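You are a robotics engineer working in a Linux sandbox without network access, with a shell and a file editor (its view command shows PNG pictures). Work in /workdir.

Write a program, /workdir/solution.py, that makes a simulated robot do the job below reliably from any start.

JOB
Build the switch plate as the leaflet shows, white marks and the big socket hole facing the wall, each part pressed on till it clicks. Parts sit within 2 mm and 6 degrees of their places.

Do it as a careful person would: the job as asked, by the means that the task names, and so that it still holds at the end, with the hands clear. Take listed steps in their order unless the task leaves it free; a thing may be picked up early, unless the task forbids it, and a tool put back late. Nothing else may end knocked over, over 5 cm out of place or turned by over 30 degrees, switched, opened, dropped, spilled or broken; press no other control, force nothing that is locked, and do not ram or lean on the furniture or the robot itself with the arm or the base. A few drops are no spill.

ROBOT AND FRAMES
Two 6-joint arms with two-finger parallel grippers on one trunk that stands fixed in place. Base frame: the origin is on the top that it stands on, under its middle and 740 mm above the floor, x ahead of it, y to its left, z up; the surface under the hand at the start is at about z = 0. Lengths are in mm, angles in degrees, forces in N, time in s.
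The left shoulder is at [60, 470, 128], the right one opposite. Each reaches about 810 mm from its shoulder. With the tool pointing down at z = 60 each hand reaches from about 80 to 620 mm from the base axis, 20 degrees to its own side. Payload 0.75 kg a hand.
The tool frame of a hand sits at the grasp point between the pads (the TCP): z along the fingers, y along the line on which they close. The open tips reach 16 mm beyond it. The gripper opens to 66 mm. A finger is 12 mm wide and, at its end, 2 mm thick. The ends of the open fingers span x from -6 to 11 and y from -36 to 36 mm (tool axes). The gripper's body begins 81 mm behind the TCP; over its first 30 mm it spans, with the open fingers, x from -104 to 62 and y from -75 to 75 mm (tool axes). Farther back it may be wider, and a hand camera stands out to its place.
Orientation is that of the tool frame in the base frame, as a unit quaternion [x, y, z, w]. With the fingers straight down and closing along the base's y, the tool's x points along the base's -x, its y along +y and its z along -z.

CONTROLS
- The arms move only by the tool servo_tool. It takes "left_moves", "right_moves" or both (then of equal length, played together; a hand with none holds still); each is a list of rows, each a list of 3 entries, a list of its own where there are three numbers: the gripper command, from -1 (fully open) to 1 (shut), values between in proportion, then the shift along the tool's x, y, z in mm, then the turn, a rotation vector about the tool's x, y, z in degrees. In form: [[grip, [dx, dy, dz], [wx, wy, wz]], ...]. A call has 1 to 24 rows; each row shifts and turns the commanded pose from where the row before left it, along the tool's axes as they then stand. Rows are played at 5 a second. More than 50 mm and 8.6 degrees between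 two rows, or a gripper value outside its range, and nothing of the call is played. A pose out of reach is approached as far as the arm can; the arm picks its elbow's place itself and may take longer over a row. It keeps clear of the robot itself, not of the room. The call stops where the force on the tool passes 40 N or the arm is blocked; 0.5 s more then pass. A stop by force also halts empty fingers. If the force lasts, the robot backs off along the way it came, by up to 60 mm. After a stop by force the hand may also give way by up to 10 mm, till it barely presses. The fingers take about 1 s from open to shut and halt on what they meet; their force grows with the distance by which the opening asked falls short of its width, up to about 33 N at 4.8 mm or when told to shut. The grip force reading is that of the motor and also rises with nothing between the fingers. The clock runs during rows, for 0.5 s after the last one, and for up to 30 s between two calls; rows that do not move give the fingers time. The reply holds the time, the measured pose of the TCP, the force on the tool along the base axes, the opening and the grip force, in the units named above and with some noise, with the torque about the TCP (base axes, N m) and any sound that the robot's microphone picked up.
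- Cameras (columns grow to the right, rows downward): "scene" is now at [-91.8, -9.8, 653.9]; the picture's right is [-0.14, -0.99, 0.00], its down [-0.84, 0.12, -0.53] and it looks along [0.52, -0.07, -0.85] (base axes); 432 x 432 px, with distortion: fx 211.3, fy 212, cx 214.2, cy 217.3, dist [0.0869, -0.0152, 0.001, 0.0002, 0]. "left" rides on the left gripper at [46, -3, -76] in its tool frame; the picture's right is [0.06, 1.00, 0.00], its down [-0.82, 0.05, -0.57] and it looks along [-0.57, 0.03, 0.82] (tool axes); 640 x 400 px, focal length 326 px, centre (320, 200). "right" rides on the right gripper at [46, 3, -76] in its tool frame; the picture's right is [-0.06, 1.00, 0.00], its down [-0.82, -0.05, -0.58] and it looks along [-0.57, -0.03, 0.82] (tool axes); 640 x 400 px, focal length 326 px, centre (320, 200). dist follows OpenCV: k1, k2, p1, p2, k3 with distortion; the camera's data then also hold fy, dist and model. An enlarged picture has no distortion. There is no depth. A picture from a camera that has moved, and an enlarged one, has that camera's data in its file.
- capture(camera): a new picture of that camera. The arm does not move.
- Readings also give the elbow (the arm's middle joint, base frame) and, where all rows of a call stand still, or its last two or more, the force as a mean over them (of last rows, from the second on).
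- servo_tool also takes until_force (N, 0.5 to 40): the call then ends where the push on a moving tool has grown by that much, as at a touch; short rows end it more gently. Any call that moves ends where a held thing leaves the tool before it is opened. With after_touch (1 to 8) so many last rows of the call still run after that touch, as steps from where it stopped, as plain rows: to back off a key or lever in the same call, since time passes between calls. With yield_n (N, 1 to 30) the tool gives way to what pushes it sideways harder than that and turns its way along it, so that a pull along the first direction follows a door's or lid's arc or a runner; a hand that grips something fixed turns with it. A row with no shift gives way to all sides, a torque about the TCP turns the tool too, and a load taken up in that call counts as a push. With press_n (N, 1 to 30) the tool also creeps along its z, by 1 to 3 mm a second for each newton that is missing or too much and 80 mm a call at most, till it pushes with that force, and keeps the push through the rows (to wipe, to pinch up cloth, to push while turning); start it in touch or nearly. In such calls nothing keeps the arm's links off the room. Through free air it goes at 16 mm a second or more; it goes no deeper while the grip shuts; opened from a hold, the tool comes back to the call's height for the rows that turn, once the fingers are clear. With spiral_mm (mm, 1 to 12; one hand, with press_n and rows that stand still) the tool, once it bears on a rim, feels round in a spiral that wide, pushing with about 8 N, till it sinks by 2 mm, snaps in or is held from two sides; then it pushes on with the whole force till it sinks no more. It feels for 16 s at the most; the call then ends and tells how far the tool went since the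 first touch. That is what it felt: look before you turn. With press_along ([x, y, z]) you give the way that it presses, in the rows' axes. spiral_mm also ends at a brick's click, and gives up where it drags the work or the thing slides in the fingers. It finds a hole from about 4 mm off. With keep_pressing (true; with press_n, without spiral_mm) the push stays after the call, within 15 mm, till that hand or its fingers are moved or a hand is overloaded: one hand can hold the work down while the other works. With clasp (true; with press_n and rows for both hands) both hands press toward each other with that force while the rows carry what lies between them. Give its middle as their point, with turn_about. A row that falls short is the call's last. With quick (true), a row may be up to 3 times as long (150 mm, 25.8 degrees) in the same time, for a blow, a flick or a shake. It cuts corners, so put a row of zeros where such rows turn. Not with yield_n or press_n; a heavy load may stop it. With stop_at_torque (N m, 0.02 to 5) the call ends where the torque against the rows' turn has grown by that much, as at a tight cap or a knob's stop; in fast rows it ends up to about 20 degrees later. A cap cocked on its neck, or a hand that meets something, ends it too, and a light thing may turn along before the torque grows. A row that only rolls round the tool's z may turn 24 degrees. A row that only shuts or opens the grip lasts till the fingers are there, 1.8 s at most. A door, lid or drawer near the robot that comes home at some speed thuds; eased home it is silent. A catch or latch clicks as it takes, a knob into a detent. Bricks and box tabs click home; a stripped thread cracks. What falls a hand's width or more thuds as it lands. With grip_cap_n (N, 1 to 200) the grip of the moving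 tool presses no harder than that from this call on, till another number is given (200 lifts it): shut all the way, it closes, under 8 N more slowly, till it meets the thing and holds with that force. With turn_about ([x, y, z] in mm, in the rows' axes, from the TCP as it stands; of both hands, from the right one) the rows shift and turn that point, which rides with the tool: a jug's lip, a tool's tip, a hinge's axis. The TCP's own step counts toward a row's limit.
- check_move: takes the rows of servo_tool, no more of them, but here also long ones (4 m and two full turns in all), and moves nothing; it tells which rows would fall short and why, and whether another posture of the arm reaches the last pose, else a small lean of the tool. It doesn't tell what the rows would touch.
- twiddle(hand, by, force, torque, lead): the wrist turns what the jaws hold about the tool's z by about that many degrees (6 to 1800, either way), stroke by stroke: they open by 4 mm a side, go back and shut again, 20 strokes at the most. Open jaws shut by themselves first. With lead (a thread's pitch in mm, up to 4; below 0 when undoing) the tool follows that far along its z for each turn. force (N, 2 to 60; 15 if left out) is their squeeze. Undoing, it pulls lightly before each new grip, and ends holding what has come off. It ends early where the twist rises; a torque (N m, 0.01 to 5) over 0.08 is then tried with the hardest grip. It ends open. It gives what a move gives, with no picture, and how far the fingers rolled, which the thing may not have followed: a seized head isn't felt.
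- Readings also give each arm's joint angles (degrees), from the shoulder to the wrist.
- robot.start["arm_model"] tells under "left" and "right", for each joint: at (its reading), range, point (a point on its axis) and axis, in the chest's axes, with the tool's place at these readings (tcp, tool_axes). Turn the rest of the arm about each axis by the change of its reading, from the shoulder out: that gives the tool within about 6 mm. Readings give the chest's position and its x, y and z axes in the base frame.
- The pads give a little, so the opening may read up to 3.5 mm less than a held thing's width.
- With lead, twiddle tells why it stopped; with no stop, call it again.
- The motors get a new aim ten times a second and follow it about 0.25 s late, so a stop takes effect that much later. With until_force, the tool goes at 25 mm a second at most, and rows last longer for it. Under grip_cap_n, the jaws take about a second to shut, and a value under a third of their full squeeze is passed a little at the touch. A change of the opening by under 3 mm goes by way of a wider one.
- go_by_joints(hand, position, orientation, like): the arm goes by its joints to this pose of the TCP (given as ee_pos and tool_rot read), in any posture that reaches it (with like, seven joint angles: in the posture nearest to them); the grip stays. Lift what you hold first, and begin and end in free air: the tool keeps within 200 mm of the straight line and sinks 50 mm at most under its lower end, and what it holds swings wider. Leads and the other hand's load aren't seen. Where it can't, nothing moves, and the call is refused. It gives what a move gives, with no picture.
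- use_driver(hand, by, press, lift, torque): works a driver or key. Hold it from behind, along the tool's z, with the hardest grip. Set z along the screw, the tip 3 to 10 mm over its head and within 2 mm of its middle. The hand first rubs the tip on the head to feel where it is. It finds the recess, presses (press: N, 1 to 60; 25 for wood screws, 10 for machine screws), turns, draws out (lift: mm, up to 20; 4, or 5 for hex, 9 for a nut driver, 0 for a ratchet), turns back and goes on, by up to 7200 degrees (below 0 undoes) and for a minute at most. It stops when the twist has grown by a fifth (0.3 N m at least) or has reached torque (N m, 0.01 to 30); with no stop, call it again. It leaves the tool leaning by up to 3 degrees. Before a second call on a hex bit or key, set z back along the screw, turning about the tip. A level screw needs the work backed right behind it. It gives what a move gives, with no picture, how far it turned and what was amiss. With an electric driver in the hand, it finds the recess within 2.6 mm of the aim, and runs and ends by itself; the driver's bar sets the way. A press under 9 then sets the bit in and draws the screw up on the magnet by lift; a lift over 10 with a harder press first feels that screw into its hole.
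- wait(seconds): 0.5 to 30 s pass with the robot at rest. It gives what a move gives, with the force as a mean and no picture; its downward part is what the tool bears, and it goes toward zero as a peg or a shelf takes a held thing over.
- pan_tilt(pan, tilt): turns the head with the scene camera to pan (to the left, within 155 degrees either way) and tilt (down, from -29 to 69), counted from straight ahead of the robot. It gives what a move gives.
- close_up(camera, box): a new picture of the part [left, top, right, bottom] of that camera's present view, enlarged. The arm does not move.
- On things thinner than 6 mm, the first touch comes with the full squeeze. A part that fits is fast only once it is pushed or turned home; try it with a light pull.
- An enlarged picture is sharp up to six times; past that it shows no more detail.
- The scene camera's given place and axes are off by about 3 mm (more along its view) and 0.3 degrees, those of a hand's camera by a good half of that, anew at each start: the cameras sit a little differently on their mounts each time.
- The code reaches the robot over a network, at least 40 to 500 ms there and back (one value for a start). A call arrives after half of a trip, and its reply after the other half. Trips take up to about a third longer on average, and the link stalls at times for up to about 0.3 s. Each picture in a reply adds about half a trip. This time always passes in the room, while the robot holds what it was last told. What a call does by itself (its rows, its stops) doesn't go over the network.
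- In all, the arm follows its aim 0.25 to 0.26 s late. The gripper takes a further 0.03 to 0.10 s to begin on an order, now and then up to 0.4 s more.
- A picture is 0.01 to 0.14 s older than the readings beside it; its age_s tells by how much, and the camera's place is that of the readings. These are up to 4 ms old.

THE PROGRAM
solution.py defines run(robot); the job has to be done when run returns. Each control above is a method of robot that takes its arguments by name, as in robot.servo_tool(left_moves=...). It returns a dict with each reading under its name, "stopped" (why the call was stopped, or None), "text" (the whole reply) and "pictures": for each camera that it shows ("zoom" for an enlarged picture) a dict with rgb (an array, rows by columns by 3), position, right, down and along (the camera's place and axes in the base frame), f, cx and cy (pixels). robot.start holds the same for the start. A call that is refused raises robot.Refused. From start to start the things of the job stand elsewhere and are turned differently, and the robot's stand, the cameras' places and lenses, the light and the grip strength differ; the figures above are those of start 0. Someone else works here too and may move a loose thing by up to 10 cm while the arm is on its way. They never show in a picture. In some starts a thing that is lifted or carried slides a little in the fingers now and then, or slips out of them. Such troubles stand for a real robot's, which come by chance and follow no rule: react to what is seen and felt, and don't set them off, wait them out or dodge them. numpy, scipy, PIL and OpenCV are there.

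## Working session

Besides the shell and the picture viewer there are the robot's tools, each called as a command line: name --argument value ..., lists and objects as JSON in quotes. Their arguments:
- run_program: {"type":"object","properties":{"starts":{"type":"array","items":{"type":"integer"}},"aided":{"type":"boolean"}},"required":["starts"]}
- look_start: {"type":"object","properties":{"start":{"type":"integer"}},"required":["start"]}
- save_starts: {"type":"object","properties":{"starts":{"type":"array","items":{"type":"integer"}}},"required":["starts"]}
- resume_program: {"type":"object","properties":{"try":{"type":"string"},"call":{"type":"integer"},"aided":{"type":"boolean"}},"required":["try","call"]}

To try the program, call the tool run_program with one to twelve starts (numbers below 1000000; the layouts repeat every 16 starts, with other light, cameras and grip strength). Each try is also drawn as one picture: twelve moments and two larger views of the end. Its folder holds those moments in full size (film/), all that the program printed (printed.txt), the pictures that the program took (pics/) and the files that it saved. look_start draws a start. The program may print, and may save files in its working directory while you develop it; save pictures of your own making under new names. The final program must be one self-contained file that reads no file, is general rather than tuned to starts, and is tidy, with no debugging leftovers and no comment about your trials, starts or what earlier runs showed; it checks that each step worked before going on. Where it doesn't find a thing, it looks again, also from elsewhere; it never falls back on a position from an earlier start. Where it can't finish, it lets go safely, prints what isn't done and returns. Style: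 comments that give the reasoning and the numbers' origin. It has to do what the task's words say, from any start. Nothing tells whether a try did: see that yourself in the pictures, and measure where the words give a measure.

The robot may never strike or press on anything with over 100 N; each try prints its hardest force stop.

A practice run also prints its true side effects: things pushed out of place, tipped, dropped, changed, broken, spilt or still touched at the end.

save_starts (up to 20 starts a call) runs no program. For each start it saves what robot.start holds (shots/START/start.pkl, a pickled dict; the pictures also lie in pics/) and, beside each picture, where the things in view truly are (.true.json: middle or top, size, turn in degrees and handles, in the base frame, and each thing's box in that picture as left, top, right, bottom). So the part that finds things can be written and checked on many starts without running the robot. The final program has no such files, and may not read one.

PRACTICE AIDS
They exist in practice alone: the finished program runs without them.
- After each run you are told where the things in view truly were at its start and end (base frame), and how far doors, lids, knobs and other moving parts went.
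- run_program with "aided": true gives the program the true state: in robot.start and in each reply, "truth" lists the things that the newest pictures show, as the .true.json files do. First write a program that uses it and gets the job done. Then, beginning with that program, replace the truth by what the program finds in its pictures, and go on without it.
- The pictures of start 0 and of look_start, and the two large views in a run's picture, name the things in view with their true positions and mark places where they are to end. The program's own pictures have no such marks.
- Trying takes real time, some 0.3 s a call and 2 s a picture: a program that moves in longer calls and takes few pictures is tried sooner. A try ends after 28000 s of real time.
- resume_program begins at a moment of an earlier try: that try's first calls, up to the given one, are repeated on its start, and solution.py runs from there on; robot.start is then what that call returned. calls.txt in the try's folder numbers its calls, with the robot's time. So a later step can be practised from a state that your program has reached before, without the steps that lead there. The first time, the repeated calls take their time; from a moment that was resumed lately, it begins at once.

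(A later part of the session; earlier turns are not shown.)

View /workdir/out/setbacks.png

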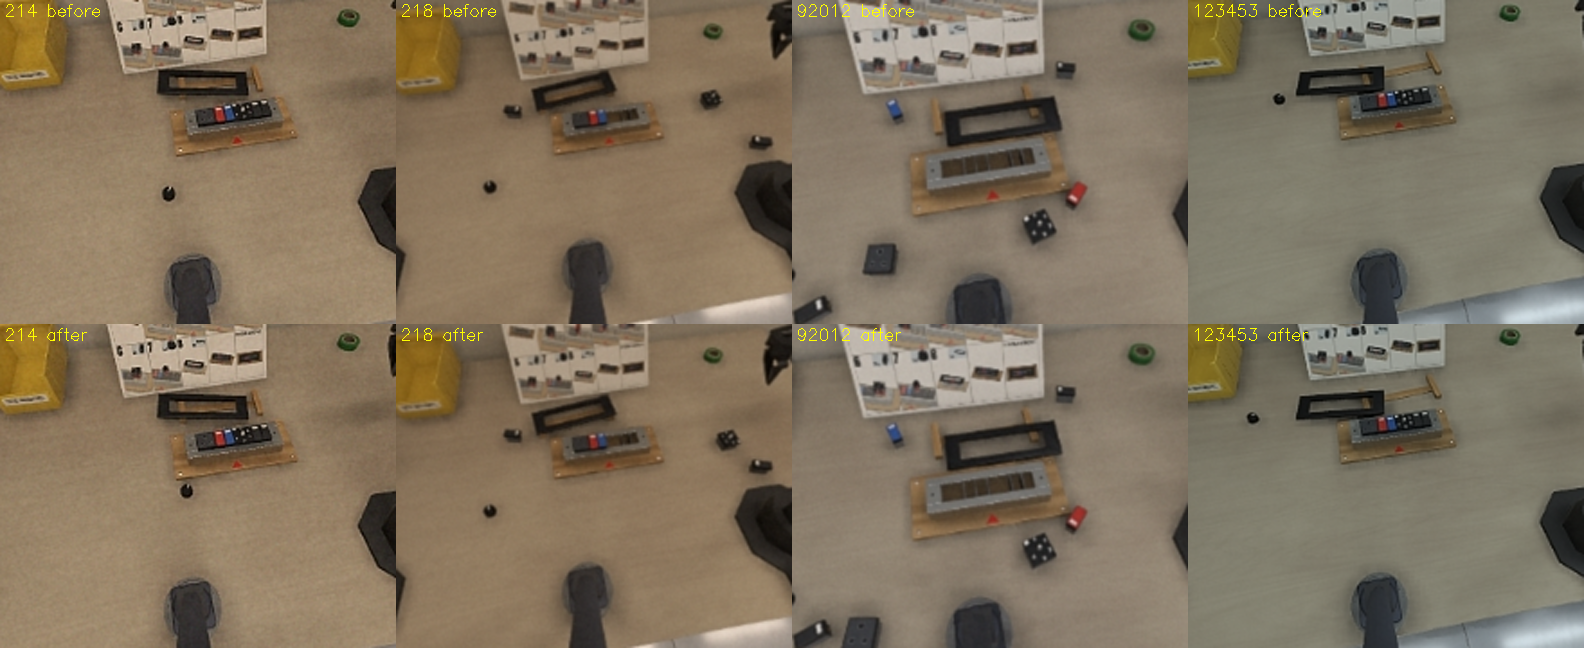

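View /workdir/out/finished.png

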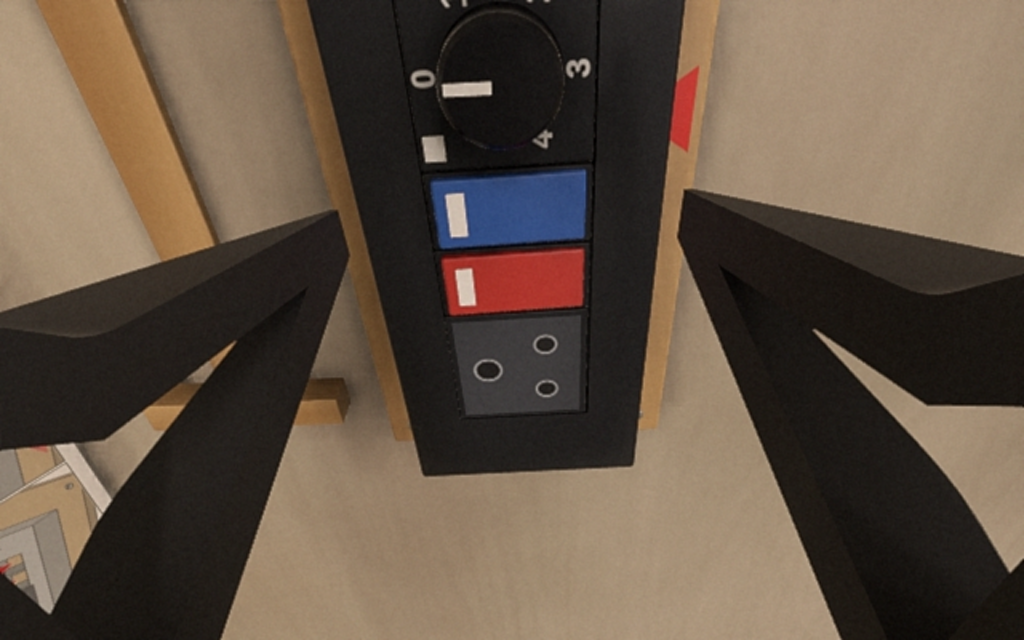

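View /workdir/runs/030_start777775/film.png

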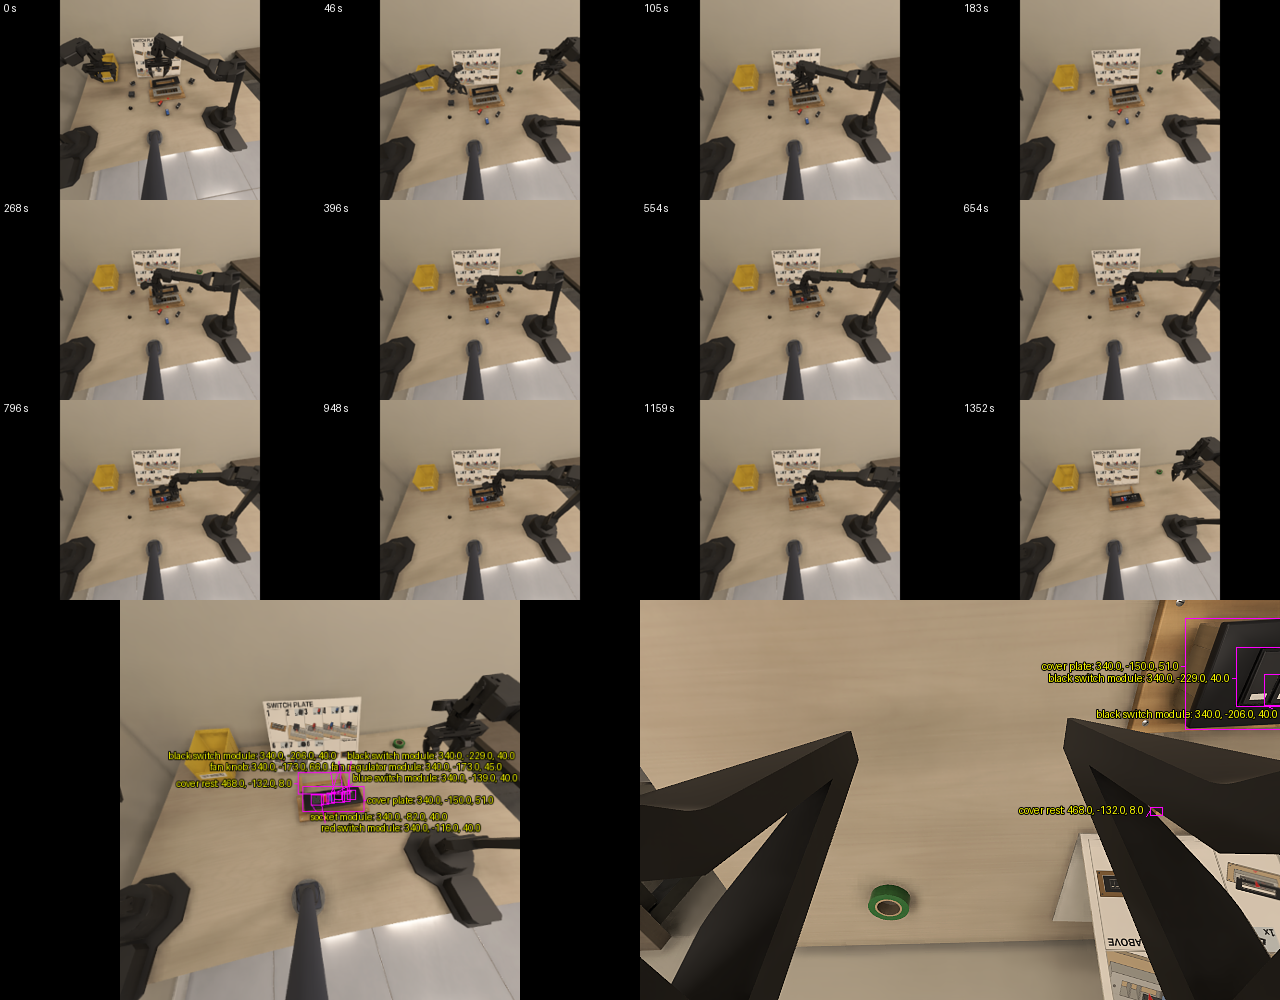

